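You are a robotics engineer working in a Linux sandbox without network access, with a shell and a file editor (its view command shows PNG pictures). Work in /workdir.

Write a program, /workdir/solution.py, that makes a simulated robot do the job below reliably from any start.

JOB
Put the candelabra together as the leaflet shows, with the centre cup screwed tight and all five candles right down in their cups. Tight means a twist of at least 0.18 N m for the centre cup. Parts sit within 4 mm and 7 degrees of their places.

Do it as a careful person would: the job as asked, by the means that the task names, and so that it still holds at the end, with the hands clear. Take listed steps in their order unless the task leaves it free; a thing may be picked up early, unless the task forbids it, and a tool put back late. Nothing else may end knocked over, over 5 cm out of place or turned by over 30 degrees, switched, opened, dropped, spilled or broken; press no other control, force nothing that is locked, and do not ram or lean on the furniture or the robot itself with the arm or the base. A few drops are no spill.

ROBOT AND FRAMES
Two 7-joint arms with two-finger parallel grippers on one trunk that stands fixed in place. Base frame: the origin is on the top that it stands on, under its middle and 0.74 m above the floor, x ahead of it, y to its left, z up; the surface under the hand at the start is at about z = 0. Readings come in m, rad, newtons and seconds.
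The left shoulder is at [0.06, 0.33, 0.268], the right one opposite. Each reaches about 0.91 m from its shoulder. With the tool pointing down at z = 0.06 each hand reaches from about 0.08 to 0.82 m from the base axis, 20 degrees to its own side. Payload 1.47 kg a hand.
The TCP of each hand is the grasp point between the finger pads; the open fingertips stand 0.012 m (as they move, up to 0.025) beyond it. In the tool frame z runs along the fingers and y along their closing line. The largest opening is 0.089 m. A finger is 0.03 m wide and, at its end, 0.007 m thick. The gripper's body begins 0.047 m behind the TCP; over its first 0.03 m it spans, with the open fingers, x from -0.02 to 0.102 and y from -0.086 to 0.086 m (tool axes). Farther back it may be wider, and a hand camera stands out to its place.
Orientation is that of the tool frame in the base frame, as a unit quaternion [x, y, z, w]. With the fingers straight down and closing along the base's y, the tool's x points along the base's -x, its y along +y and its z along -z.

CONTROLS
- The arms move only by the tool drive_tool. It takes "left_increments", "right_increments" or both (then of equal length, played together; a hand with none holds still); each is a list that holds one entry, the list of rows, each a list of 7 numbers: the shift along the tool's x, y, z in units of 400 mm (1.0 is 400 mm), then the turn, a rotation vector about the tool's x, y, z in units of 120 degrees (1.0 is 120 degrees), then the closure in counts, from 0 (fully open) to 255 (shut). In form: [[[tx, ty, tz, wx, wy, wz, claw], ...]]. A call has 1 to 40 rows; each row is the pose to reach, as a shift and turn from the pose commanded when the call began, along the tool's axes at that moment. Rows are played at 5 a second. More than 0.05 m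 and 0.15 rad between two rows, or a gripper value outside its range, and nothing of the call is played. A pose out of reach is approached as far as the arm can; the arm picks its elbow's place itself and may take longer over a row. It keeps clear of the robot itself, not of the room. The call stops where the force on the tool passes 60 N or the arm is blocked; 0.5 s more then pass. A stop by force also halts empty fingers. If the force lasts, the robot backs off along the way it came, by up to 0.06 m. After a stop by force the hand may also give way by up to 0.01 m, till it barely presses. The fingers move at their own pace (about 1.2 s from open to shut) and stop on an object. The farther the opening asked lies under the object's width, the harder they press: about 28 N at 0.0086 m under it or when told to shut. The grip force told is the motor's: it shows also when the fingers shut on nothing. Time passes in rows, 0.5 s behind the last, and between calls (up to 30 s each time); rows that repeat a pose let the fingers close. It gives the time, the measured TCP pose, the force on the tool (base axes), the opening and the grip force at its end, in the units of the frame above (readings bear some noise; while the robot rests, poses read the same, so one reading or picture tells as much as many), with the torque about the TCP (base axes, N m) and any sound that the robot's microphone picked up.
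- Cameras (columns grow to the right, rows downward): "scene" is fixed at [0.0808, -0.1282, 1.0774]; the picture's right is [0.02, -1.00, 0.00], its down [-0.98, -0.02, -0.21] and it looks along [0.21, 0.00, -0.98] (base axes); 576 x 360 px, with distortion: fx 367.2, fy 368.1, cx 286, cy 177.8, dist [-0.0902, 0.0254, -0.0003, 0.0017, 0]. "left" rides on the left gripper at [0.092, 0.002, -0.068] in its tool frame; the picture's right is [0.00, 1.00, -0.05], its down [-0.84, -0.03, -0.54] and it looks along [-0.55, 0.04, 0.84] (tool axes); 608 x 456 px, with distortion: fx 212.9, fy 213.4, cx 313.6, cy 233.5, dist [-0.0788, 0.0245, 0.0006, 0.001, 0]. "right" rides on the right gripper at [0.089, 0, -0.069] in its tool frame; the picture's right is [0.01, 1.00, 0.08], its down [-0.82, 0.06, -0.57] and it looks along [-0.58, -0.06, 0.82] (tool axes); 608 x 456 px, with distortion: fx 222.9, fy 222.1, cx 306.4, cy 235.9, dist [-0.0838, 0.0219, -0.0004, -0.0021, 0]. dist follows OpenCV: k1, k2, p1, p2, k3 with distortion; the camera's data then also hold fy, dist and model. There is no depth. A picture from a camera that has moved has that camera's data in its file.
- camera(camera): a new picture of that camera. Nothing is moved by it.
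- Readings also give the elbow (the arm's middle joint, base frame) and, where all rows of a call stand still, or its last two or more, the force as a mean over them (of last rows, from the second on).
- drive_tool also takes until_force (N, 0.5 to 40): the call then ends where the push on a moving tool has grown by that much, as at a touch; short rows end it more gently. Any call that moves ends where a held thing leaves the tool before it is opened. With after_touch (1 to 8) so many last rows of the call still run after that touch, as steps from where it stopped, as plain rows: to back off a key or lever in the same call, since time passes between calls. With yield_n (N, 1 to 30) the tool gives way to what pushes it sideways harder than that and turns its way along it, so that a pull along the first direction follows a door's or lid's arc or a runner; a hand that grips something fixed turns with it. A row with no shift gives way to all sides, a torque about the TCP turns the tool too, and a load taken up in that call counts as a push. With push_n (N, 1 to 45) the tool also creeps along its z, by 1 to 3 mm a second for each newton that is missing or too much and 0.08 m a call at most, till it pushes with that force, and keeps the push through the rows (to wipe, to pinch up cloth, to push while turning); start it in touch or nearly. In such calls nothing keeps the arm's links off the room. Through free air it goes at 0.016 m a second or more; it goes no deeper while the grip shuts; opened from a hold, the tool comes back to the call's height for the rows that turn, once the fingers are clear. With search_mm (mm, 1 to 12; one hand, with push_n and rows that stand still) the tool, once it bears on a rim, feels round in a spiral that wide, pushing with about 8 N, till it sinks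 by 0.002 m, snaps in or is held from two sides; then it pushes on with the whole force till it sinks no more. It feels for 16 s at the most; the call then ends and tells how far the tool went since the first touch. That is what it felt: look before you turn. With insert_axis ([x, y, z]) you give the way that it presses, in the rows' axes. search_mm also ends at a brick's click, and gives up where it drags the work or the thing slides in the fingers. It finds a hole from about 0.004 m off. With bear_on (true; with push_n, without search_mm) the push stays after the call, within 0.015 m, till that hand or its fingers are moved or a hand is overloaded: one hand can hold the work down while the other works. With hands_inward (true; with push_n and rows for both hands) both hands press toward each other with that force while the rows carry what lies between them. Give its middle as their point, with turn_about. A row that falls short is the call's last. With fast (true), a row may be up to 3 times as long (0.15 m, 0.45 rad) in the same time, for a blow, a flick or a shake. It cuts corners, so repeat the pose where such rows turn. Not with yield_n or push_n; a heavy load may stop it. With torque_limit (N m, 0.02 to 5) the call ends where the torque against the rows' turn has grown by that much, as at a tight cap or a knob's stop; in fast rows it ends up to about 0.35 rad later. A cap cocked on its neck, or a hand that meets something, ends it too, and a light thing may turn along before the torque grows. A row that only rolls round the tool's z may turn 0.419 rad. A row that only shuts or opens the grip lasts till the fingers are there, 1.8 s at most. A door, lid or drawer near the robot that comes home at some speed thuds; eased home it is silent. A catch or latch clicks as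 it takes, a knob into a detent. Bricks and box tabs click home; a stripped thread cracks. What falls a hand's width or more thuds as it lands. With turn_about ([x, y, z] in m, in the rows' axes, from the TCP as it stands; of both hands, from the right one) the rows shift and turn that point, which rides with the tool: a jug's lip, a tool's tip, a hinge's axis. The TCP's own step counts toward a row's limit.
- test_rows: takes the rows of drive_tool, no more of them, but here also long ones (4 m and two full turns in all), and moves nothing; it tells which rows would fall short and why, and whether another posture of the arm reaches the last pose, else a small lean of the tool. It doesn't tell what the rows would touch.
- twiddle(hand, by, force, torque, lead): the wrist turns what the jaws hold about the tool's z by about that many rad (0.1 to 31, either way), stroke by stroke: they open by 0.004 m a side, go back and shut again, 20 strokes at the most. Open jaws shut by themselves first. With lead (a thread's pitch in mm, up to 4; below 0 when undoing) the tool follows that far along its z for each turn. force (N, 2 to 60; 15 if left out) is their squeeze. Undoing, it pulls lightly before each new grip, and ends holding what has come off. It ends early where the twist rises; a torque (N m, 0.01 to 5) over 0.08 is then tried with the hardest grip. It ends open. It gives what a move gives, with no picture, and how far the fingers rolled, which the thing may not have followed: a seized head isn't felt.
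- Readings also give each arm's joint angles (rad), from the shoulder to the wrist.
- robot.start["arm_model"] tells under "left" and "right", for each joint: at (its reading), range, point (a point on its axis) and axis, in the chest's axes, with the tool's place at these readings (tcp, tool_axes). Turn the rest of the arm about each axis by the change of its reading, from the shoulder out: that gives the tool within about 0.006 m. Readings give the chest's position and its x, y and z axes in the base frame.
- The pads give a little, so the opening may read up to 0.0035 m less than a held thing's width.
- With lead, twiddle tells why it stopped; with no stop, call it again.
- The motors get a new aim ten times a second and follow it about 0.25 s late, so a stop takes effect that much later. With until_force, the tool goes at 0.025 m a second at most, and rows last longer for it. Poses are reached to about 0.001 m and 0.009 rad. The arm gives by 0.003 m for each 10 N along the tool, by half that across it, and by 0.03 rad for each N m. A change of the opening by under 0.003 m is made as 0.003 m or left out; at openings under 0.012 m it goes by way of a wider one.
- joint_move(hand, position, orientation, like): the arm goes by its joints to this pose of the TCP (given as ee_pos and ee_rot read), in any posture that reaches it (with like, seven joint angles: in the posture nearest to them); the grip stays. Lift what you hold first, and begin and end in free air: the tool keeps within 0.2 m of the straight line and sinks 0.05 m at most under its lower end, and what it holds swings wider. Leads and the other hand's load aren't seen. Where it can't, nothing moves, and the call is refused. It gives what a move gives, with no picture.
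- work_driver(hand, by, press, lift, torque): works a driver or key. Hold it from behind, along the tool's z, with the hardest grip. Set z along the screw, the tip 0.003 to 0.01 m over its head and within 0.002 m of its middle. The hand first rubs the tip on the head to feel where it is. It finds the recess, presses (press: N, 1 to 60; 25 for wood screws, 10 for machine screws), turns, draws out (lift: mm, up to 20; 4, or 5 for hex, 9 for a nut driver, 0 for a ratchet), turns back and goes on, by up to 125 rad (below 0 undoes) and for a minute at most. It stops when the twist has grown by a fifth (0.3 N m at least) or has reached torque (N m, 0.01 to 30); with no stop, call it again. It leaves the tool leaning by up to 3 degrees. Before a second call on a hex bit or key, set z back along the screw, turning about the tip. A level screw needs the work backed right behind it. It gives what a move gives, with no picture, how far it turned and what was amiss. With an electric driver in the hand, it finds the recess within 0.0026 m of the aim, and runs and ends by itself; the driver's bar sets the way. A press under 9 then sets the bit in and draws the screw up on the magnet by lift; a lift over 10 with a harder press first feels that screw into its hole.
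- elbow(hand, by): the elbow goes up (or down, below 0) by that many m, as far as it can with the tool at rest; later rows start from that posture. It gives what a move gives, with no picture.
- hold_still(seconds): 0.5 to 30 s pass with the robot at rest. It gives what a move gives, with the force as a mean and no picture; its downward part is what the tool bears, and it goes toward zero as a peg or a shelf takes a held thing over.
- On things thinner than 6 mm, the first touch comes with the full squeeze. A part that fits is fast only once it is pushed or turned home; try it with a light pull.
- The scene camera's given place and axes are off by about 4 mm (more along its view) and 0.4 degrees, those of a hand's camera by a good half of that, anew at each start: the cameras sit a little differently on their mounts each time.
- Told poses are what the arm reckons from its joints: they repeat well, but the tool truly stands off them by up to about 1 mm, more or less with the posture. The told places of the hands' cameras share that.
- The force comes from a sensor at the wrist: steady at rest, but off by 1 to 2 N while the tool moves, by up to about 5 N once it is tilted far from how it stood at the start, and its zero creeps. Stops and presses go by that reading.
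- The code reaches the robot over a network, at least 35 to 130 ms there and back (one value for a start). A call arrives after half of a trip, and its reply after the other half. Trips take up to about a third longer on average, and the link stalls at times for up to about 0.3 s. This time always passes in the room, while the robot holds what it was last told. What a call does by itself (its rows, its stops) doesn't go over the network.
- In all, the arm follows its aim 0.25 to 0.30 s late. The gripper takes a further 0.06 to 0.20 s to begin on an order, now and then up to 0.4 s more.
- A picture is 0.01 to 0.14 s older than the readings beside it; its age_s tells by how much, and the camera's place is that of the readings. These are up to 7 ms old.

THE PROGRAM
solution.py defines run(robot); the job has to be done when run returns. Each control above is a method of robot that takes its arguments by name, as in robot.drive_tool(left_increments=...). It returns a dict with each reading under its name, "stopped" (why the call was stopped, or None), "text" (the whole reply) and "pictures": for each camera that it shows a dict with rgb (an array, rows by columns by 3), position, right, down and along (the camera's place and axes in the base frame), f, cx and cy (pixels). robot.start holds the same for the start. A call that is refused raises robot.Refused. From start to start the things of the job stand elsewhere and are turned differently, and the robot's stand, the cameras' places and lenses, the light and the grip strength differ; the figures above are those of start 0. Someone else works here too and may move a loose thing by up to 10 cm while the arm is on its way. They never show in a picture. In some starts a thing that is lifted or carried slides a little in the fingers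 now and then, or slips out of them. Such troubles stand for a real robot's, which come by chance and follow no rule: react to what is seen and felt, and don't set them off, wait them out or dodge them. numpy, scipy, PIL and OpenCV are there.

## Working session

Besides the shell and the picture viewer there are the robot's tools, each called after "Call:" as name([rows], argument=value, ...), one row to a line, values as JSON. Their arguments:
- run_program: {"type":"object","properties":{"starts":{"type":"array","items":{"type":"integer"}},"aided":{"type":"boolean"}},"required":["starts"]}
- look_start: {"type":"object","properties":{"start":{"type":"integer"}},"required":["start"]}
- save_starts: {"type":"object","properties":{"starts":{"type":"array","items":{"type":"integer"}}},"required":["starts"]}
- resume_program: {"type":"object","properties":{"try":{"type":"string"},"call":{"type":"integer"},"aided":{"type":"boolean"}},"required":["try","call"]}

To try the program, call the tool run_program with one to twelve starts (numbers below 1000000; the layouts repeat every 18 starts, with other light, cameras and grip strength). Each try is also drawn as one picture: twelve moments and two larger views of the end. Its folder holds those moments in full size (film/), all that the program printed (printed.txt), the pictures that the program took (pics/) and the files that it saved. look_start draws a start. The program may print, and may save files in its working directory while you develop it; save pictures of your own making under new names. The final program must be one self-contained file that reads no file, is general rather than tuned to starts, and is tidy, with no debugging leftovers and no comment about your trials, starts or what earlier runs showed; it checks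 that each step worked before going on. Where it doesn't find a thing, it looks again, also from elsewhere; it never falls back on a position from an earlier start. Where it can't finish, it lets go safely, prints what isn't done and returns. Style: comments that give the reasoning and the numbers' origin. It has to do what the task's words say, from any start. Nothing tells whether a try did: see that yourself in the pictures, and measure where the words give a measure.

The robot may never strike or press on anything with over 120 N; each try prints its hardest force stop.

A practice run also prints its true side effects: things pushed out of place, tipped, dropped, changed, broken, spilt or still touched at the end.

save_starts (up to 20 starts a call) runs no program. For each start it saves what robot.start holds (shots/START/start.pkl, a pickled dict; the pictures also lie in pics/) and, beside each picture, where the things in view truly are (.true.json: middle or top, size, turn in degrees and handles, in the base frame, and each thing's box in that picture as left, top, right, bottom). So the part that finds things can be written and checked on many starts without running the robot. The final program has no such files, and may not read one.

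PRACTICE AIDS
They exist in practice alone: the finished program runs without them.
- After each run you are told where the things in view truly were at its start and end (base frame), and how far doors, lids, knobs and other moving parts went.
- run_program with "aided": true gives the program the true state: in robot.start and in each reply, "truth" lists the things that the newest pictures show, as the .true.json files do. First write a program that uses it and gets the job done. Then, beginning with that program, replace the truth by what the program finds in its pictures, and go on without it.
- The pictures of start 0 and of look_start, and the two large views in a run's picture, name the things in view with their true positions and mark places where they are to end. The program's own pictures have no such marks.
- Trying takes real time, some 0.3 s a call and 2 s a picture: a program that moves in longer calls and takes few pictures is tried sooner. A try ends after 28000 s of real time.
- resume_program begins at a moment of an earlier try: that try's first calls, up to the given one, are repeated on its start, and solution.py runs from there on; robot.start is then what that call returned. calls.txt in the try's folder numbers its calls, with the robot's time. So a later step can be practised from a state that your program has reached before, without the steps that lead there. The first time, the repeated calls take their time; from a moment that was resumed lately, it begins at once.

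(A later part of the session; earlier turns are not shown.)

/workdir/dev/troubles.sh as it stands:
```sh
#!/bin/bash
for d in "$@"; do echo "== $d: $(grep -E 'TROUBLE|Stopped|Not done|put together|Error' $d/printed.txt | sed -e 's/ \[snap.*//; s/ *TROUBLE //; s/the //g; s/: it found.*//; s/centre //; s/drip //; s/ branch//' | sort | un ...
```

Call:
run_program(starts=[1011,1015,1018,1019,1020,1021,1022,1023], aided=true)

```text
start 1011: the program ran to its end; ended at 1532 s after 644 calls; force stops 0; side effects: none; picture: runs/051_start1011/film.png
truly, at the start (base frame, m): long branch middle [0.458, -0.06, 0.02], turned -103.0 degrees; spacer bead middle [0.384, -0.415, 0.01], turned -106.0 degrees; short branch middle [0.513, -0.501, 0.02], turned -3.0 degrees; drip pan middle [0.176, -0.284, 0.004], turned 102.0 degrees; drip pan middle [0.161, -0.067, 0.004], turned -29.0 degrees; drip pan middle [0.227, -0.104, 0.004], turned -137.0 degrees; drip pan middle [0.368, 0.081, 0.004], turned -125.0 degrees; red candle middle [0.23, -0.471, 0.053], turned 113.0 degrees; red candle middle [0.212, -0.528, 0.053], turned 134.0 degrees; red candle middle [0.193, -0.585, 0.053], turned 4.0 degrees; red candle middle [0.278, -0.518, 0.053], turned 59.0 degrees; red candle middle [0.26, -0.575, 0.053], turned 133.0 degrees; centre cup middle [0.268, -0.398, 0.022], turned -101.0 degrees; leaflet middle [0.608, -0.018, 0.131], turned -96.0 degrees; candelabra foot middle [0.334, -0.261, 0.08], turned -151.0 degrees; candle holder block middle [0.24, -0.537, 0.011], turned -108.0 degrees
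truly, at the end (base frame, m): long branch middle [0.335, -0.263, 0.115], turned -152.0 degrees; spacer bead middle [0.335, -0.263, 0.121], turned 82.0 degrees; short branch middle [0.336, -0.263, 0.153], turned 118.0 degrees; drip pan middle [0.233, -0.316, 0.117], turned 84.0 degrees; drip pan middle [0.375, -0.338, 0.155], turned 111.0 degrees; drip pan middle [0.437, -0.209, 0.117], turned 116.0 degrees; drip pan middle [0.296, -0.187, 0.155], turned -30.0 degrees; red candle middle [0.233, -0.316, 0.166], turned 163.0 degrees; red candle middle [0.375, -0.337, 0.204], turned 71.0 degrees; red candle middle [0.335, -0.262, 0.224], turned -63.0 degrees; red candle middle [0.436, -0.209, 0.166], turned -47.0 degrees; red candle middle [0.296, -0.188, 0.204], turned -154.0 degrees; centre cup middle [0.335, -0.263, 0.171], turned 151.0 degrees; candle holder block middle [0.24, -0.537, 0.011], turned -108.0 degrees
                                                                                                                                                                                                                                                                                                                                                                                                                                                                                                                                                                                                                                                                                                                                                                                                                                                                                                                                                                                                                                                                                                                                                                                                                                                                                                                                                                                                                                                                                                                          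                                                                                                                                                                                                                                                                                                                                                                                                                                                                                                                                                                                                                                                                                                                                                                                                                                                                                                                                                                                                                                             
cpu 378 calls 642 views 114

start 1015: the program ran to its end; ended at 1482 s after 657 calls; force stops 0; side effects: none; picture: runs/051_start1015/film.png
truly, at the start (base frame, m): long branch middle [0.473, 0.219, 0.016], turned -132.0 degrees; spacer bead middle [0.538, 0.377, 0.006], turned 32.0 degrees; short branch middle [0.258, -0.051, 0.016], turned 71.0 degrees; drip pan middle [0.453, 0.031, 0.0], turned 152.0 degrees; drip pan middle [0.255, 0.501, 0.0], turned 136.0 degrees; drip pan middle [0.447, 0.338, 0.0], turned -128.0 degrees; drip pan middle [0.365, 0.281, 0.0], turned -56.0 degrees; red candle middle [0.102, 0.203, 0.049], turned -133.0 degrees; red candle middle [0.069, 0.153, 0.049], turned -131.0 degrees; red candle middle [0.037,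 0.102, 0.049], turned 179.0 degrees; red candle middle [0.136, 0.145, 0.049], turned -178.0 degrees; red candle middle [0.104, 0.095, 0.049], turned 79.0 degrees; centre cup middle [0.243, 0.265, 0.018], turned -94.0 degrees; leaflet middle [0.702, 0.256, 0.128], turned -128.0 degrees; candelabra foot middle [0.298, 0.182, 0.076], turned -162.0 degrees
truly, at the end (base frame, m): long branch middle [0.294, 0.188, 0.111], turned -74.0 degrees; spacer bead middle [0.294, 0.188, 0.117], turned 4.0 degrees; short branch middle [0.294, 0.188, 0.149], turned -165.0 degrees; drip pan middle [0.377, 0.211, 0.151], turned 144.0 degrees; drip pan middle [0.212, 0.165, 0.151], turned -73.0 degrees; drip pan middle [0.326, 0.077, 0.113], turned 180.0 degrees; drip pan middle [0.261, 0.299, 0.113], turned -173.0 degrees; red candle middle [0.326, 0.078, 0.162], turned 62.0 degrees; red candle middle [0.213, 0.166, 0.2], turned -70.0 degrees; red candle middle [0.294, 0.188, 0.22], turned -138.0 degrees; red candle middle [0.262, 0.298, 0.162], turned 176.0 degrees; red candle middle [0.376, 0.211, 0.2], turned 26.0 degrees; centre cup middle [0.294, 0.188, 0.167], turned -167.0 degrees; wax taper tin middle [0.301, -0.365, 0.061], turned -80.0 degrees; silver polish tin middle [0.203, -0.43, 0.046], turned -114.0 degrees
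                                                                                                                                                                                                                                                                                                                                                                                                                                                                                                                                                                                                                                                                                                                                                                                                                                                                                                                                                                                                                                                                                                                                                                                                                                                                                                                                                                                                                                                                                                                                                                                                                                                                                                                                                                                                                                                                                                                                                                                                                                                                                                                                                                                                                                                                                                                                                                                                                                                                                                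                                                                       
cpu 357 calls 656 views 122

start 1018: the program ran to its end; ended at 1372 s after 604 calls; force stops 0; side effects: none; picture: runs/051_start1018/film.png
truly, at the start (base frame, m): long branch middle [0.55, 0.266, 0.017], turned -124.0 degrees; spacer bead middle [0.195, 0.0, 0.007], turned -54.0 degrees; short branch middle [0.512, -0.011, 0.017], turned 129.0 degrees; drip pan middle [0.235, 0.275, 0.002], turned 73.0 degrees; drip pan middle [0.405, 0.382, 0.002], turned -155.0 degrees; drip pan middle [0.485, 0.548, 0.002], turned 114.0 degrees; drip pan middle [0.59, 0.483, 0.002], turned 71.0 degrees; red candle middle [0.129, 0.177, 0.05], turned 85.0 degrees; red candle middle [0.082, 0.139, 0.05], turned -134.0 degrees; red candle middle [0.035, 0.102, 0.05], turned 128.0 degrees; red candle middle [0.143, 0.111, 0.05], turned -5.0 degrees; red candle middle [0.096, 0.073, 0.05], turned 87.0 degrees; centre cup middle [0.347, 0.038, 0.019], turned -131.0 degrees; candelabra foot middle [0.368, 0.195, 0.077], turned -113.0 degrees; leaflet middle [0.732, 0.184, 0.129], turned -136.0 degrees
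truly, at the end (base frame, m): long branch middle [0.372, 0.189, 0.112], turned -21.0 degrees; spacer bead middle [0.372, 0.189, 0.118], turned -8.0 degrees; short branch middle [0.371, 0.19, 0.15], turned 69.0 degrees; drip pan middle [0.479, 0.147, 0.115], turned 7.0 degrees; drip pan middle [0.265, 0.231, 0.115], turned 72.0 degrees; drip pan middle [0.34, 0.11, 0.153], turned 1.0 degrees; drip pan middle [0.402, 0.268, 0.153], turned -85.0 degrees; red candle middle [0.265, 0.231, 0.164], turned 42.0 degrees; red candle middle [0.401, 0.269, 0.202], turned -87.0 degrees; red candle middle [0.372, 0.189, 0.221], turned 88.0 degrees; red candle middle [0.479, 0.147, 0.163], turned -140.0 degrees; red candle middle [0.34, 0.111, 0.202], turned -139.0 degrees; centre cup middle [0.372, 0.189, 0.168], turned -33.0 degrees; silver polish tin middle [0.285, -0.441, 0.047], turned 172.0 degrees; wax taper tin middle [0.364, -0.346, 0.062], turned -132.0 degrees
                                                                                                                                                                                                                                                                                                                                                                                                                                                                                                                                                                                                                                                                                                                                                                                                                                                                                                                                                                                                                                                                                                                                                                                                                                                                                                                                                                                                                                                                                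                                                                                                                                                                                                                                                                                                                                                                                                                                                                                                                                                                                                                                                                                                                                                                                                                                                                                                                                                                                                                                                                                       
cpu 355 calls 602 views 130

start 1019: the program ran to its end; ended at 1000 s after 427 calls; force stops 0; side effects: none; picture: runs/051_start1019/film.png
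truly, at the start (base frame, m): long branch middle [0.538, 0.135, 0.019], turned -123.0 degrees; spacer bead middle [0.284, 0.275, 0.009], turned -78.0 degrees; short branch middle [0.41, -0.132, 0.019], turned -178.0 degrees; drip pan middle [0.353, 0.307, 0.003], turned -149.0 degrees; drip pan middle [0.508, 0.323, 0.003], turned -35.0 degrees; drip pan middle [0.435, 0.149, 0.003], turned 130.0 degrees; drip pan middle [0.467, 0.252, 0.003], turned 84.0 degrees; red candle middle [0.13, -0.061, 0.052], turned 77.0 degrees; red candle middle [0.093, -0.108, 0.052], turned 124.0 degrees; red candle middle [0.056, -0.155, 0.052], turned 155.0 degrees; red candle middle [0.159, -0.122, 0.052], turned -55.0 degrees; red candle middle [0.122, -0.169, 0.052], turned -61.0 degrees; centre cup middle [0.225, 0.026, 0.021], turned -106.0 degrees; leaflet middle [0.7, 0.026, 0.131], turned -134.0 degrees; candelabra foot middle [0.335, 0.094, 0.079], turned -102.0 degrees; candle holder block middle [0.117, -0.127, 0.01], turned -128.0 degrees
truly, at the end (base frame, m): long branch middle [0.336, 0.094, 0.114], turned -12.0 degrees; spacer bead middle [0.335, 0.095, 0.12], turned -134.0 degrees; short branch middle [0.335, 0.095, 0.152], turned 78.0 degrees; drip pan middle [0.353, 0.179, 0.154], turned -71.0 degrees; drip pan middle [0.319, 0.012, 0.154], turned 178.0 degrees; drip pan middle [0.223, 0.118, 0.116], turned -84.0 degrees; drip pan middle [0.449, 0.071, 0.116], turned -153.0 degrees; red candle middle [0.223, 0.118, 0.165], turned 43.0 degrees; red candle middle [0.352, 0.179, 0.203], turned -135.0 degrees; red candle middle [0.335, 0.095, 0.223], turned 54.0 degrees; red candle middle [0.448, 0.071, 0.165], turned -44.0 degrees; red candle middle [0.318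, 0.012, 0.203], turned -5.0 degrees; centre cup middle [0.335, 0.095, 0.17], turned 176.0 degrees; wax taper tin middle [0.214, -0.418, 0.064], turned -84.0 degrees; silver polish tin middle [0.19, -0.544, 0.049], turned -173.0 degrees
                                                                                                                                                                                                                                                                                                                                                                                                                                                                                                                                                                                                                                                                                                                                                                                                                                                                                                                                                                                                                                                                                                                                                                                                                                                                                                                                                                                                                                                                                                                                                                                                                                                                                                                                                                                                                                                                                                                                                                                                                                                                                                                                                                                                                                                   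                                                                                                                                                                                                                                                                                                                     
cpu 266 calls 427 views 92

start 1020: the program ran to its end; ended at 4961 s after 2282 calls; force stops 0; side effects: none; picture: runs/051_start1020/film.png
truly, at the start (base frame, m): long branch middle [0.626, 0.25, 0.018], turned -146.0 degrees; spacer bead middle [0.521, 0.395, 0.008], turned 9.0 degrees; short branch middle [0.415, -0.139, 0.018], turned -76.0 degrees; drip pan middle [0.245, 0.119, 0.002], turned 137.0 degrees; drip pan middle [0.482, 0.513, 0.002], turned -172.0 degrees; drip pan middle [0.589, 0.46, 0.002], turned 114.0 degrees; drip pan middle [0.396, 0.289, 0.002], turned 19.0 degrees; red candle middle [0.276, 0.016, 0.051], turned -144.0 degrees; red candle middle [0.233, -0.025, 0.051], turned 92.0 degrees; red candle middle [0.189, -0.066, 0.051], turned -163.0 degrees; red candle middle [0.296, -0.048, 0.051], turned -42.0 degrees; red candle middle [0.252, -0.089, 0.051], turned 98.0 degrees; centre cup middle [0.43, 0.011, 0.02], turned -134.0 degrees; candelabra foot middle [0.406, 0.147, 0.077], turned -70.0 degrees; candle holder block middle [0.253, -0.047, 0.009], turned -137.0 degrees; leaflet middle [0.794, 0.161, 0.129], turned -122.0 degrees
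truly, at the end (base frame, m): long branch middle [0.399, 0.149, 0.112], turned -167.0 degrees; spacer bead middle [0.399, 0.149, 0.118], turned -45.0 degrees; short branch middle [0.399, 0.149, 0.15], turned 103.0 degrees; drip pan middle [0.511, 0.175, 0.115], turned 174.0 degrees; drip pan middle [0.419, 0.066, 0.153], turned -132.0 degrees; drip pan middle [0.38, 0.232, 0.153], turned 59.0 degrees; drip pan middle [0.287, 0.122, 0.115], turned -13.0 degrees; red candle middle [0.287, 0.122, 0.163], turned -45.0 degrees; red candle middle [0.138, 0.352, 0.007], turned -2.0 degrees; red candle middle [0.189, -0.066, 0.051], turned -163.0 degrees; red candle middle [0.513, 0.175, 0.164], turned 107.0 degrees; red candle middle [0.252, -0.089, 0.051], turned 99.0 degrees; centre cup middle [0.399, 0.149, 0.168], turned 61.0 degrees; silver polish tin middle [0.363, -0.502, 0.048], turned -156.0 degrees; wax taper tin middle [0.454, -0.362, 0.063], turned -82.0 degrees
                                                                                                                                                                                                                                                                                                                                                                                                                                                                                                                                                                                                                                                                                                                                                                                                                                                                                                                                                                                                                                                                                                                                                                                                                                                                                                                                                                                                                                                                     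                                                                                                                                                                                                                                                                                                                                                                                                                                                                                                                                                                                                                                                                                                                                                                                                                                                                                                                                                                                                                                                                                                
cpu 1432 calls 2282 views 768

start 1021: the program ran to its end; ended at 1089 s after 463 calls; force stops 0; side effects: none; picture: runs/051_start1021/film.png
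truly, at the start (base frame, m): long branch middle [0.607, 0.245, 0.017], turned -148.0 degrees; spacer bead middle [0.493, 0.035, 0.007], turned 17.0 degrees; short branch middle [0.407, -0.109, 0.017], turned -122.0 degrees; drip pan middle [0.506, 0.449, 0.002], turned -82.0 degrees; drip pan middle [0.63, 0.336, 0.002], turned 123.0 degrees; drip pan middle [0.426, 0.324, 0.002], turned 111.0 degrees; drip pan middle [0.593, 0.514, 0.002], turned 43.0 degrees; red candle middle [0.224, 0.048, 0.05], turned 80.0 degrees; red candle middle [0.176, 0.012, 0.05], turned -169.0 degrees; red candle middle [0.236, -0.018, 0.05], turned 37.0 degrees; red candle middle [0.187, -0.054, 0.05], turned 103.0 degrees; centre cup middle [0.282, 0.11, 0.013], turned -148.0 degrees; candelabra foot middle [0.403, 0.166, 0.077], turned -166.0 degrees; candle holder block middle [0.194, -0.012, 0.008], turned -143.0 degrees; leaflet middle [0.794, 0.182, 0.129], turned -135.0 degrees
truly, at the end (base frame, m): long branch middle [0.405, 0.164, 0.112], turned -167.0 degrees; spacer bead middle [0.405, 0.165, 0.118], turned 75.0 degrees; short branch middle [0.404, 0.164, 0.15], turned 103.0 degrees; drip pan middle [0.424, 0.081, 0.153], turned 132.0 degrees; drip pan middle [0.517, 0.19, 0.115], turned 136.0 degrees; drip pan middle [0.293, 0.139, 0.115], turned 101.0 degrees; drip pan middle [0.385, 0.247, 0.153], turned 147.0 degrees; red candle middle [0.293, 0.138, 0.163], turned 139.0 degrees; red candle middle [0.424, 0.081, 0.201], turned 23.0 degrees; red candle middle [0.405, 0.165, 0.221], turned 159.0 degrees; red candle middle [0.517, 0.191, 0.163], turned -107.0 degrees; red candle middle [0.385, 0.246, 0.201], turned -176.0 degrees; centre cup middle [0.404,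 0.165, 0.168], turned -81.0 degrees; wax taper tin middle [0.31, -0.363, 0.062], turned -151.0 degrees; silver polish tin middle [0.194, -0.429, 0.047], turned 172.0 degrees
                                                                                                                                                                                                                                                                                                                                                                                                                                                                                                                                                                                                                                                                                                                                                                                                                                                                                                                                                                                                                                                                                                                                                                                                                                                                                                                                                                                                                                                                                                                                                                                                                                                                                                                                                                                                                                                                                                                                                                                                                                                                                                                                                                                                                                                                                                                 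                                                                                                                                                                                                                                                      
cpu 289 calls 463 views 101

start 1022: the program ran to its end; ended at 1766 s after 766 calls; force stops 0; side effects: none; picture: runs/051_start1022/film.png
truly, at the start (base frame, m): long branch middle [0.474, -0.023, 0.011], turned 75.0 degrees; spacer bead middle [0.215, -0.269, 0.001], turned -16.0 degrees; short branch middle [0.454, -0.392, 0.011], turned -175.0 degrees; drip pan middle [0.397, -0.063, -0.004], turned 129.0 degrees; drip pan middle [0.232, 0.029, -0.004], turned -65.0 degrees; drip pan middle [0.495, -0.249, -0.004], turned 151.0 degrees; drip pan middle [0.379, 0.143, -0.004], turned 90.0 degrees; red candle middle [0.217, -0.396, 0.044], turned -9.0 degrees; red candle middle [0.213, -0.456, 0.044], turned 168.0 degrees; red candle middle [0.208, -0.515, 0.044], turned -52.0 degrees; red candle middle [0.275, -0.43, 0.044], turned -19.0 degrees; red candle middle [0.27, -0.49, 0.044], turned -92.0 degrees; centre cup middle [0.191, -0.162, 0.007], turned 73.0 degrees; leaflet middle [0.699, -0.035, 0.123], turned -95.0 degrees; candelabra foot middle [0.369, -0.259, 0.071], turned -67.0 degrees; candle holder block middle [0.243, -0.458, 0.002], turned -95.0 degrees
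truly, at the end (base frame, m): long branch middle [0.367, -0.256, 0.106], turned -161.0 degrees; spacer bead middle [0.367, -0.256, 0.112], turned 95.0 degrees; short branch middle [0.367, -0.256, 0.144], turned -71.0 degrees; drip pan middle [0.476, -0.218, 0.109], turned -54.0 degrees; drip pan middle [0.395, -0.336, 0.146], turned -159.0 degrees; drip pan middle [0.259, -0.294, 0.108], turned 76.0 degrees; drip pan middle [0.34, -0.175, 0.146], turned -138.0 degrees; red candle middle [0.476, -0.218, 0.157], turned 10.0 degrees; red candle middle [0.395, -0.336, 0.195], turned -38.0 degrees; red candle middle [0.367, -0.256, 0.215], turned 148.0 degrees; red candle middle [0.259, -0.294, 0.157], turned 110.0 degrees; red candle middle [0.34, -0.174, 0.195], turned 41.0 degrees; centre cup middle [0.367, -0.256, 0.162], turned -16.0 degrees; candle holder block middle [0.243, -0.458, 0.002], turned -95.0 degrees
                                                                                                                                                                                                                                                                                                                                                                                                                                                                                                                                                                                                                                                                                                                                                                                                                                                                                                                                                                                                                                                                                                                                                                                                                                                                                                                                                                                                                                                                                                                            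                                                                                                                                                                                                                                                                                                                                                                                                                                                                                                                                                                                                                                                                                                                                                                                                                                                                                                                                                                                                                                           
cpu 462 calls 766 views 147

start 1023: the program ran to its end; ended at 1058 s after 439 calls; force stops 0; side effects: none; picture: runs/051_start1023/film.png
truly, at the start (base frame, m): long branch middle [0.585, 0.228, 0.012], turned -129.0 degrees; spacer bead middle [0.271, 0.312, 0.002], turned -80.0 degrees; short branch middle [0.331, -0.186, 0.012], turned 111.0 degrees; drip pan middle [0.412, 0.258, -0.003], turned -40.0 degrees; drip pan middle [0.559, 0.407, -0.003], turned -20.0 degrees; drip pan middle [0.39, -0.044, -0.003], turned 8.0 degrees; drip pan middle [0.384, 0.396, -0.003], turned 111.0 degrees; red candle middle [0.195, 0.007, 0.045], turned -156.0 degrees; red candle middle [0.152, -0.035, 0.045], turned -108.0 degrees; red candle middle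 [0.108, -0.077, 0.045], turned 28.0 degrees; red candle middle [0.215, -0.057, 0.045], turned -50.0 degrees; centre cup middle [0.246, 0.115, 0.014], turned -109.0 degrees; candelabra foot middle [0.375, 0.105, 0.072], turned -120.0 degrees; leaflet middle [0.728, 0.128, 0.124], turned -135.0 degrees; candle holder block middle [0.172, -0.056, 0.003], turned -136.0 degrees
truly, at the end (base frame, m): long branch middle [0.377, 0.103, 0.107], turned 148.0 degrees; spacer bead middle [0.377, 0.104, 0.113], turned 24.0 degrees; short branch middle [0.377, 0.104, 0.145], turned 58.0 degrees; drip pan middle [0.279, 0.164, 0.109], turned 65.0 degrees; drip pan middle [0.422, 0.176, 0.147], turned 129.0 degrees; drip pan middle [0.475, 0.042, 0.11], turned -47.0 degrees; drip pan middle [0.332, 0.031, 0.148], turned 124.0 degrees; red candle middle [0.475, 0.043, 0.158], turned 37.0 degrees; red candle middle [0.332, 0.031, 0.196], turned 18.0 degrees; red candle middle [0.379, 0.105, 0.216], turned 81.0 degrees; red candle middle [0.28, 0.163, 0.158], turned -80.0 degrees; red candle middle [0.421, 0.176, 0.196], turned -173.0 degrees; centre cup middle [0.377, 0.103, 0.163], turned -35.0 degrees; wax taper tin middle [0.341, -0.406, 0.057], turned -175.0 degrees; silver polish tin middle [0.319, -0.526, 0.042], turned -75.0 degrees
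                                                                                                                                                                                                                                                                                                                                                                                                                                                                                                                                                                                                                                                                                                                                                                                                                                                                                                                                                                                                                                                                                                                                                                                                                                                                                                                                                                                                                                                                                                                                                                                                                                                                                                                                                                                                                                                                                                                                                                                                                                                                                                                                                                                                                                                                                                                                                                                                                                                                                                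                                                                        
cpu 277 calls 439 views 94
```

```bash
cd /workdir && dev/troubles.sh runs/051_start* | cut -c1-420; grep -n "TROUBLE" runs/051_start1020/printed.txt | cut -c1-120 | awk '!s[$3$4$5$6$7$8]++' | head -20
```

```text
== runs/051_start1011: 1 The candelabra is put together.;2 left arm refused a move;1 no free way for left hand;3 no room for left hand;1 no way to place of pan; | drip carry,bead carry,short carry,centre carry,candle carry,candle carry,candle carry,candle carry,
== runs/051_start1015: 1 The candelabra is put together.;1 bead is not where it was;1 cup does not get tight;1 right arm refused a move;1 right hand was held up; | centre carry,drip carry,candle carry,candle carry,bead carry,bead carry,drip carry,candle carry,candle carry,
== runs/051_start1018: 1 The candelabra is put together.;1 pan is not between fingers as it should be;2 right arm refused a move; | drip carry,drip carry,drip carry,candle carry,candle carry,candle carry,candle carry,
== runs/051_start1019: 1 The candelabra is put together.;2 no room for right hand; | candle carry,candle carry,
== runs/051_start1020: 1 Not done: a candle is not in its place; a candle is not in its place; a candle is not in its place;1 Stopped: no progress with candle;1 candle does not sit in its place;1 candle slipped out of right hand;1 neither hand gets at candle;1 no free way for right hand;1 pan is not between fingers as it should be; | centre carry,drip carry,nudge from 0.07],nudge from 0.07],nudge from 0.06],nudge fro
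== runs/051_start1021: 1 The candelabra is put together.;2 no free way for right hand; | centre carry,centre carry,
== runs/051_start1022: 1 The candelabra is put together.;1 long is not where it was;4 no free way for left hand;1 no room for left hand;1 pan slipped out of left hand; | bead carry,centre carry,long carry,short carry,drip carry,candle carry,candle carry,candle carry,candle carry,candle carry,
== runs/051_start1023: 1 The candelabra is put together.;3 no free way for right hand; | centre carry,
305:  TROUBLE no free way for the right hand [snap 8]
412:  TROUBLE the drip pan is not between the fingers as it should be [snap 13]
481:  TROUBLE the candle slipped out of the right hand [snap 17]
610:  TROUBLE the candle does not sit in its place [snap 22]
816:  TROUBLE neither hand gets at the candle [snap 25]
```

```bash
cd /workdir && grep -h "sight_held candle\|lower candle\|calibrate" runs/051_start1011/printed.txt | cut -c1-200
```

```text
    [75] travel<feel_level<calibrate r [ 332.9 -261.3  204.2] e [-0.2 -0.1  0. ] yaw 60.0 lean 0.2 F [-0.6  0.2  0.5] M [-0.03 -0.09  0.  ] op 88.8 q [ 0.2 -0.7  0.   2.7  0.   1.1  2.3] t 139.6  
    [76] open_to<feel_level<calibrate r [ 332.9 -261.1  203.9] e [-0.2  0.1 -0.3] yaw 60.0 lean 0.1 F [-0.9  0.3  0.3] M [-0.05 -0.14  0.01] op 0.0 q [ 0.2 -0.7  0.   2.7  0.   1.1  2.3] t 141.8  
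    [77] feel<feel_level<calibrate r [ 332.9 -261.1  184.5] e [0. 0. 0.] yaw 60.0 lean 0.1 F [-0.5  0.2  1. ] M [-0.04 -0.09  0.01] op 0.0 q [ 0.2 -0.6  0.   2.7  0.   1.   2.3] t 146.9 STOP stopped i
    [78] move<feel_level<calibrate r [ 333.4 -260.9  214.3] e [0.3 0.3 0.1] yaw 60.0 lean 0.1 F [-0.6  0.1  0.4] M [ 0.  -0.1  0. ] op 0.0 q [ 0.2 -0.7  0.   2.7  0.   1.1  2.3] t 148.1  
* calibrate left [ 0.36  3.3  -1.57] [ 0.25 -0.01 -0.37] right [2.57 2.07 1.43] [0.11 0.21 0.2 ] level -1.1 foot err [-0.1  0.1 -0.1] yaw 0.3 tilt 0.0/0 (9.5s)
* sight_held candle agree 0.91 moved [-0.1  0.3  0.6] [-0.4 -2.2  0. ] err [-0.5  0.2  0.1] tilt 2.4/0 (0.1s)
* sight_held candle agree 0.86 moved [-1.3  0.2  0.1] [-0.2 -1.2  0. ] err [-0.9 -1.1 -0.2] tilt 1.0/0 (0.1s)
* lower candle True calls 4 off(tool) [-1.1  0.4  0.2] (0.0s)
* sight_held candle agree 0.93 moved [2.  0.1 2.8] [-0.7  0.2  0. ] err [ 2.2 -2.5  0.2] tilt 0.6/1 (0.1s)
* sight_held candle agree 0.71 moved [-0.9 -0.3 -0. ] [ 0. -1. -0.] err [ 0.  -0.3  0.1] tilt 1.2/0 (0.1s)
* lower candle True calls 4 off(tool) [-0.8  0.  -0.3] (0.0s)
* sight_held candle agree 0.90 moved [ 0.2 -0.4  1.1] [ 0.1 -3.9 -0. ] err [-1.1  0.1 -0.4] tilt 4.1/0 (0.1s)
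* sight_held candle agree 0.62 moved [ 0.1 -0.2 -0. ] [-0.4 -1.5 -0. ] err [-0.2 -0.3  0.6] tilt 1.5/0 (0.1s)
* lower candle True calls 4 off(tool) [-0.1 -0.  -0.9] (0.0s)
* sight_held candle agree 0.75 moved [-0.8 -0.3  0.1] [-0.4 -2.   0. ] err [-0.2 -0.1  0.7] tilt 2.2/0 (0.1s)
* lower candle True calls 4 off(tool) [ 0.2 -0.3 -0.1] (0.0s)
* sight_held candle agree 0.91 moved [ 0.2 -0.   0.7] [-0.3 -2.5  0. ] err [ 0.2 -0.5  0.3] tilt 2.7/0 (0.1s)
* sight_held candle agree 0.67 moved [-0.8  0.   0. ] [-0.4 -1.  -0. ] err [-0.5  0.1  0.3] tilt 0.8/0 (0.1s)
* lower candle True calls 4 off(tool) [-0.6 -0.1 -0.8] (0.0s)
```

```bash
cd /workdir && ls && wc -l src/*.py && cat src/p7_job.py
```

```text
dev
pics
runs
shots
solution.py
src
src_021
src_023
src_024
src_027
src_028
src_033
src_043
src_047
src_048
start0
view
   224 src/p1_shapes.py
   238 src/p2_edges.py
   417 src/p3_room.py
   173 src/p4_find.py
   247 src/p5_look.py
   361 src/p6_handle.py
   315 src/p7_job.py
  1975 total


# ---------------------------------------------------------------------------
# The job
# ---------------------------------------------------------------------------

SEATED = 2.5 * MM  # a part no higher than this is down; the job allows 4 mm
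THREAD = 5.3 * MM  # the centre cup drops onto its stud till this much is left to screw
# Twists in N m. The job asks for 0.18, and the wrist reads to about 0.03.
TIGHT, TIGHTEST = 0.21, 0.26


class Job(Handler):
    def __init__(self, robot):
        super().__init__(robot)
        self.seats, self.tight = [], False

    def lay_out(self):
        """The seats in the leaflet's order. Candles go from low to high; of like parts, those by the foot go first."""
        nearest = sorted(self.things, key=lambda thing: norm(thing.middle - self.foot.middle))
        (long,), (short,), pans, (bead,), candles, (cup,) = ([t for t in nearest if t.shape is shape] for shape in KIT)
        stack = ((long, 0.095, 0), (bead, 0.111, 0), (short, 0.133, np.pi / 2), (cup, 0.149, 0))
        seats = [Seat(part, self.foot, shift(z * Z) @ turn(Z, yaw), STUD_TOP - z) for part, z, yaw in stack]
        sockets = [(long, -0.115), (long, 0.115), (short, -0.085), (short, 0.085)]
        for parts, z in ((pans, 0.0178), (candles, 0.022)):
            seats += [Seat(part, base, shift([x, 0, z]), 0.042 - z) for part, (base, x) in zip(parts, sockets)]
        return seats + [Seat(candles[4], cup, shift(0.026 * Z), 0.02)]

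    def rehearse(self):
        """For each seat, with the earlier ones filled: the cost of getting its part, of reaching it, and its pose."""
        before, results = [seat.part.pose for seat in self.seats], []
        for seat in self.seats:
            results.append((self.access(seat.part), self.reach(seat), seat.pose))
            seat.part.pose = seat.pose
        for seat, pose in zip(self.seats, before):
            seat.part.pose = pose
        return results

    def prepare(self):
        """Find everything, choose the way of the long branch, stand up what lies and move what it would overhang."""
        self.take_stock()
        self.seats, options = self.lay_out(), []
        for _ in range(2):
            self.foot.pose = self.foot.pose @ turn(Z, np.pi / 2)
            results = self.rehearse()
            # A part that would be hemmed in can be moved beforehand, which caps its cost.
            options.append((sum(min(access, 1) + reach for access, reach, _ in results), results, self.foot.pose))
        _, results, self.foot.pose = min(options, key=lambda option: option[0])
        for seat, (access, _, pose) in zip(self.seats, results):
            if not upright(seat.part) or access > self.access(seat.part) + 0.4:
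                self.persist(self.set_aside, Seat(seat.part, self.foot, inv(self.foot.pose) @ pose, seat.depth))

    def persist(self, step, seat):
        """Repeat a step till it reports success, and look things over after each mishap."""
        self.mishaps, trouble = 0, None
        for arm in self.arms:
            arm.tried = []
        for _ in range(20):
            try:
                if trouble:
                    self.recover(seat)
                trouble = None
                if step(seat):
                    return
            except Trouble as mishap:
                self.mishaps, trouble = self.mishaps + 1, mishap
        raise Hopeless(str(trouble or f"no progress with the {seat.part.shape.name}"))

    def recover(self, seat):
        """Empty the hands, and see where the stand and the part are now."""
        part = seat.part
        self.free_hands()
        self.regain_stand()
        if part in self.built:
            return
        last = part.pose
        if norm((part.middle - place(seat.pose))[:2]) < 0.04 and self.gauge(seat, self.circle_seat(seat)) is not None:
            return
        part.pose = rested(part.shape, last, self.table.level)
        part.pose = self.find_again(part)

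    def relocate(self, part, move):
        if move.kind == "carry":
            self.pick(part, move)
            self.set_down(move.arm, move.goal)
        elif move.kind == "drag":
            self.drag(part, move)
        elif self.mishaps > 1 and not (part.shape is CANDLE and upright(part)):
            self.nudge(part)
        else:  # further looks may show more room round it
            raise NoWay(f"neither hand gets at the {part.shape.name}")
        if move.kind != "carry" or not upright(part):  # it may trail behind, roll or topple
            part.pose = self.find_again(part)

    def set_aside(self, seat):
        self.relocate(seat.part, self.plan(seat, aside=True))
        return upright(seat.part)

    def advance(self, seat):
        """Bring a part one move nearer to its seat. Tells whether it sits there."""
        part = seat.part
        if part in self.built:
            return True
        move = self.plan(seat, aside=False)
        arm = move.arm
        if seat.grips and arm:
            self.take(part, move)
            home = seat.aligned @ inv(arm.grip)
            arm.move(shift(place(part.pose) - place(seat.pose)) @ home)  # if it is cocked, this sets it straight
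            down = self.lower(arm, seat, home)
        elif move.kind == "fit":
            self.pick(part, move)
            down = self.insert(arm, seat, inv(seat.pose) @ move.goal)
        else:
            self.relocate(part, move)
            return False
        if part.shape is CUP:
            self.run_down(arm)
        self.let_go(arm)
        if down:
            self.gauge(seat, [arm.look()])
        if part not in self.built:
            raise Trouble(f"the {part.shape.name} does not sit in its place")
        return True

    def circle_seat(self, seat):
        return self.circle(carry(seat.pose, seat.part.shape.high[2] * Z), [0.2] * 3)

    def gauge(self, seat, views):
        """How far above its seat a part is seen, or None if it isn't there. If it is down, it counts as built in."""
        part = seat.part
        if not self.sight_stand(views):
            raise Trouble("the stand is not where it was")
        guess = Thing(part.shape, seat.aligned)
        others = [thing for thing in self.things if thing is not part]
        # One picture can't tell a candle's lean from its height. A branch has play on the square post.
        sway = span(6 * DEG * (part.shape is CANDLE and len(views) > 1), 1.5 * DEG)
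        trials = lattice(np.arange(-3 * MM, seat.depth + 4 * MM, MM), sway, sway,
                         span(6 * DEG * (part.shape in BRANCHES), 0.75 * DEG))
        motions = shift(trials[:, :1] * Z) @ about(carry(seat.pose, 0.01 * Z), turn(trials[:, 1:]))
        guess.pose = motions[agreement([guess], views, motions, others, blur=0.8).argmax()] @ guess.pose
        lean = DEG * (part.shape is CANDLE)  # a candle has that much play in its socket
        refine([guess], views, [0.1 * MM, 0.1 * MM, MM, lean, lean, 0], others,
               frame=seat.pose @ shift(0.01 * Z), reaches=(3, 2, 1.5))
        self.built = [thing for thing in self.built if thing is not part]
        if agreement([guess], views, others=others)[0] < 0.25:
            return None
        part.pose, rise = guess.pose, (place(guess.pose) - place(seat.pose))[2]
        if rise < SEATED:
            part.pose = shift(place(seat.pose) - place(part.pose)) @ part.pose
            self.built.append(part)
        return rise

    def sight_seat(self, arm, seat, above):
        """With the part in the hand, measure both it and its seat in the same pictures, so that their errors cancel."""
        part, views = arm.held, []
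        for side in (-0.03, 0.03):  # from straight above, the part would hide its seat
            with contextlib.suppress(NoWay):
                self.travel(arm, above @ shift(side * Y))
                views.append(arm.look())
        if not views:
            raise NoWay(f"no way to the place of the {part.shape.name}")
        if not self.sight_held(arm, views[-1]):
            raise Trouble(f"the {part.shape.name} hangs askew in the {arm.name} hand")
        for view in views:
            view.load = Thing(part.shape, view.tool @ arm.grip)
        self.things.remove(part)
        there = self.sight_stand(views)
        self.things.append(part)
        if not there:
            raise Trouble("the stand is not where it was")
        copies, mouth = [copy.copy(thing) for thing in self.built], carry(seat.pose, seat.depth * Z)
        refine(copies, [view.near(mouth, 0.025) for view in views], [MM, MM, MM, 0, 0, 0], reaches=(3, 2, 1.5))
        return shift(place(copies[0].pose) - place(self.built[0].pose)) @ seat.pose

    def insert(self, arm, seat, spin):
        """Put the held part on its seat. Tells whether it got down; only a candle is left where it sticks."""
        for swivel in (0, 5 * DEG, -5 * DEG):  # the post may face a little otherwise than it seemed
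            above = shift((seat.depth + 0.045) * Z) @ seat.pose @ spin @ arm.grasp.tool
            target = self.sight_seat(arm, seat, above) @ spin @ turn(Z, swivel)
            home = target @ inv(arm.grip)
            self.travel(arm, shift((seat.depth + 0.02) * Z) @ home)
            down = self.lower(arm, seat, shift(THREAD * (seat.part.shape is CUP) * Z) @ home)
            if down or seat.grips:
                return down
            arm.move(shift((place(above) - place(arm.pose))[2] * Z) @ arm.pose)
        raise Trouble(f"the {seat.part.shape.name} does not go on")

    def lower(self, arm, seat, home):
        """Lower the held part onto its seat, feeling round wherever it rests on a rim. Tells whether it got down."""
        def rise():
            return (place(arm.pose) - place(home))[2]

        # From about 13 N on a branch's end the stand would tip. Wringing gets a tight candle in with less.
        wring = 24 * DEG * (seat.part.shape is CANDLE)
        pushes = (8, 8, 10, 10, 12, 12, 14, 16) if wring else (5, 7, 9, 11, 13)
        arm.feel(shift(-4 * MM * Z) @ home, 3, step=1.5 * MM)
        for push in pushes:
            before = rise()
            if before < SEATED and not seat.grips:
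                break
            arm.press(push, 4.8 if wring else 3, wring)
            stalled = rise() > before - 1.5 * MM
            if stalled and rise() < SEATED:
                break
            if stalled and not seat.grips:
                arm.press(min(push, 8), 0.4, search_mm=3)
        down = rise() < SEATED
        if wring:
            arm.press(1, 1.6)  # takes the strain off the arm
        return down

    def run_down(self, arm):
        """Spin the cup down its thread with a light grip."""
        arm.held = None
        arm.open_to(arm.width + 0.01)
        arm.move(plumb(arm, place(self.foot.pose) * (1, 1, 0) + place(arm.pose) * Z))
        # The stud is an M8, of 1.25 mm pitch, and takes a good four turns.
        for _ in range(4):
            if arm.order(self.robot.twiddle, hand=arm.name, by=4 * np.pi, force=15, lead=1.25, torque=0.08):
                return
        raise Trouble("the centre cup turns without end")

    def brace(self, arm):
        """Take hold of the stand by an outer socket, with the other hand at its middle."""
        branch = self.seats[0].part
        tools = branch.pose @ np.array([grasp.tool for grasp in BRACES])
        arm.open_to(BRACES[0].width + PLAY)
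        risk = self.judge(arm, arm.opening, self.obstacles([branch]))
        risks = np.maximum(risk(tools), risk(tools @ shift(-HOVER * Z)))
        # Of equally safe holds, take one with the wrist far from the other hand's, and not one that has failed.
        costs = risks - norm(place(tools @ shift(-0.2 * Z)) - carry(self.other(arm).pose, -0.2 * Z))
        costs += BARRED * (risks > 0.7)
        for _ in range(6):
            index = (costs + sum(0.4 * pinch(apart(tool, tools), 0.15) for tool in arm.tried)).argmin()
            arm.tried.append(tools[index])
            with contextlib.suppress(NoWay):
                self.travel(arm, tools[index] @ shift(-HOVER * Z), yielding=True)
                if arm.feel(tools[index], 5):
                    raise Trouble(f"the {arm.name} hand met something on its way to the {branch.shape.name}")
                arm.open_to(0)
                return
        raise NoWay("no hand can hold the stand")

    def tighten(self, seat):
        """Twist the cup and read the torque at the wrist. The other hand keeps the stand from turning along."""
        options = [(*self.fitting(seat, arm, COLLAR), arm) for arm in self.arms]
        _, pose, arm = min(options, key=lambda option: option[0])
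        tool = pose @ COLLAR.tool
        arm.tried.append(tool)
        arm.open_to(COLLAR.width + 0.012)
        self.travel(arm, shift(HOVER * Z) @ tool)
        if arm.feel(tool, 5):
            raise Trouble("the hand met something beside the centre cup")
        self.brace(self.other(arm))
        arm.move(tool @ turn(Z, -18 * DEG))  # the room was checked for the middle of the stroke
        idle, twists = arm.read("moment")[2], [0, 0]
        arm.open_to(0)
        for _ in range(12):
            arm.move(arm.aim @ turn(Z, 3 * DEG))  # adds some 0.02 N m
            twists.append(arm.read("moment")[2] - idle)
            self.tight |= bool(np.mean(twists[-3:]) > TIGHT)
            if np.mean(twists[-3:]) > TIGHTEST:
                break
        self.let_go(arm)
        self.let_go(self.other(arm))
        if not self.sight_stand([arm.look()]):
            self.regain_stand()
        if not self.tight:
            raise Trouble("the centre cup does not get tight")
        return True

    def inspect(self):
        """Look the candles over once more (they and the cup lock the rest), and closely at what seems amiss."""
        views = self.circle(carry(self.foot.pose, 0.2 * Z), [0.25] * 3)
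        for seat in self.seats:
            if seat.part.shape is CANDLE:
                self.gauge(seat, views)
            if seat.part not in self.built:
                self.gauge(seat, self.circle_seat(seat))

    def work(self):
        self.prepare()
        for _ in range(3):
            for seat in self.seats:
                self.persist(self.advance, seat)
                if seat.part.shape is CUP and not self.tight:
                    self.persist(self.tighten, seat)
            self.inspect()
            if not self.undone():
                return

    def undone(self):
        if not self.seats:
            return ["nothing is put together"]
        loose = [f"a {seat.part.shape.name} is not in its place" for seat in self.seats if seat.part not in self.built]
        return loose + ["the centre cup is not tight"] * (not self.tight)

    def withdraw(self):
        """Leave the hands empty and well clear of the work."""
        with contextlib.suppress(Trouble):
            self.free_hands()
        for arm in self.arms if self.built else ():
            with contextlib.suppress(Trouble):
                self.park(arm, np.array([(*thing.middle, thing.shape.radius) for thing in self.built]))


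def run(robot):
    job = Job(robot)
    try:
        job.work()
    except (Trouble, Hopeless) as trouble:
        print("Stopped:", trouble)
    job.withdraw()
    print("Not done: " + "; ".join(job.undone()) if job.undone() else "The candelabra is put together.")
```

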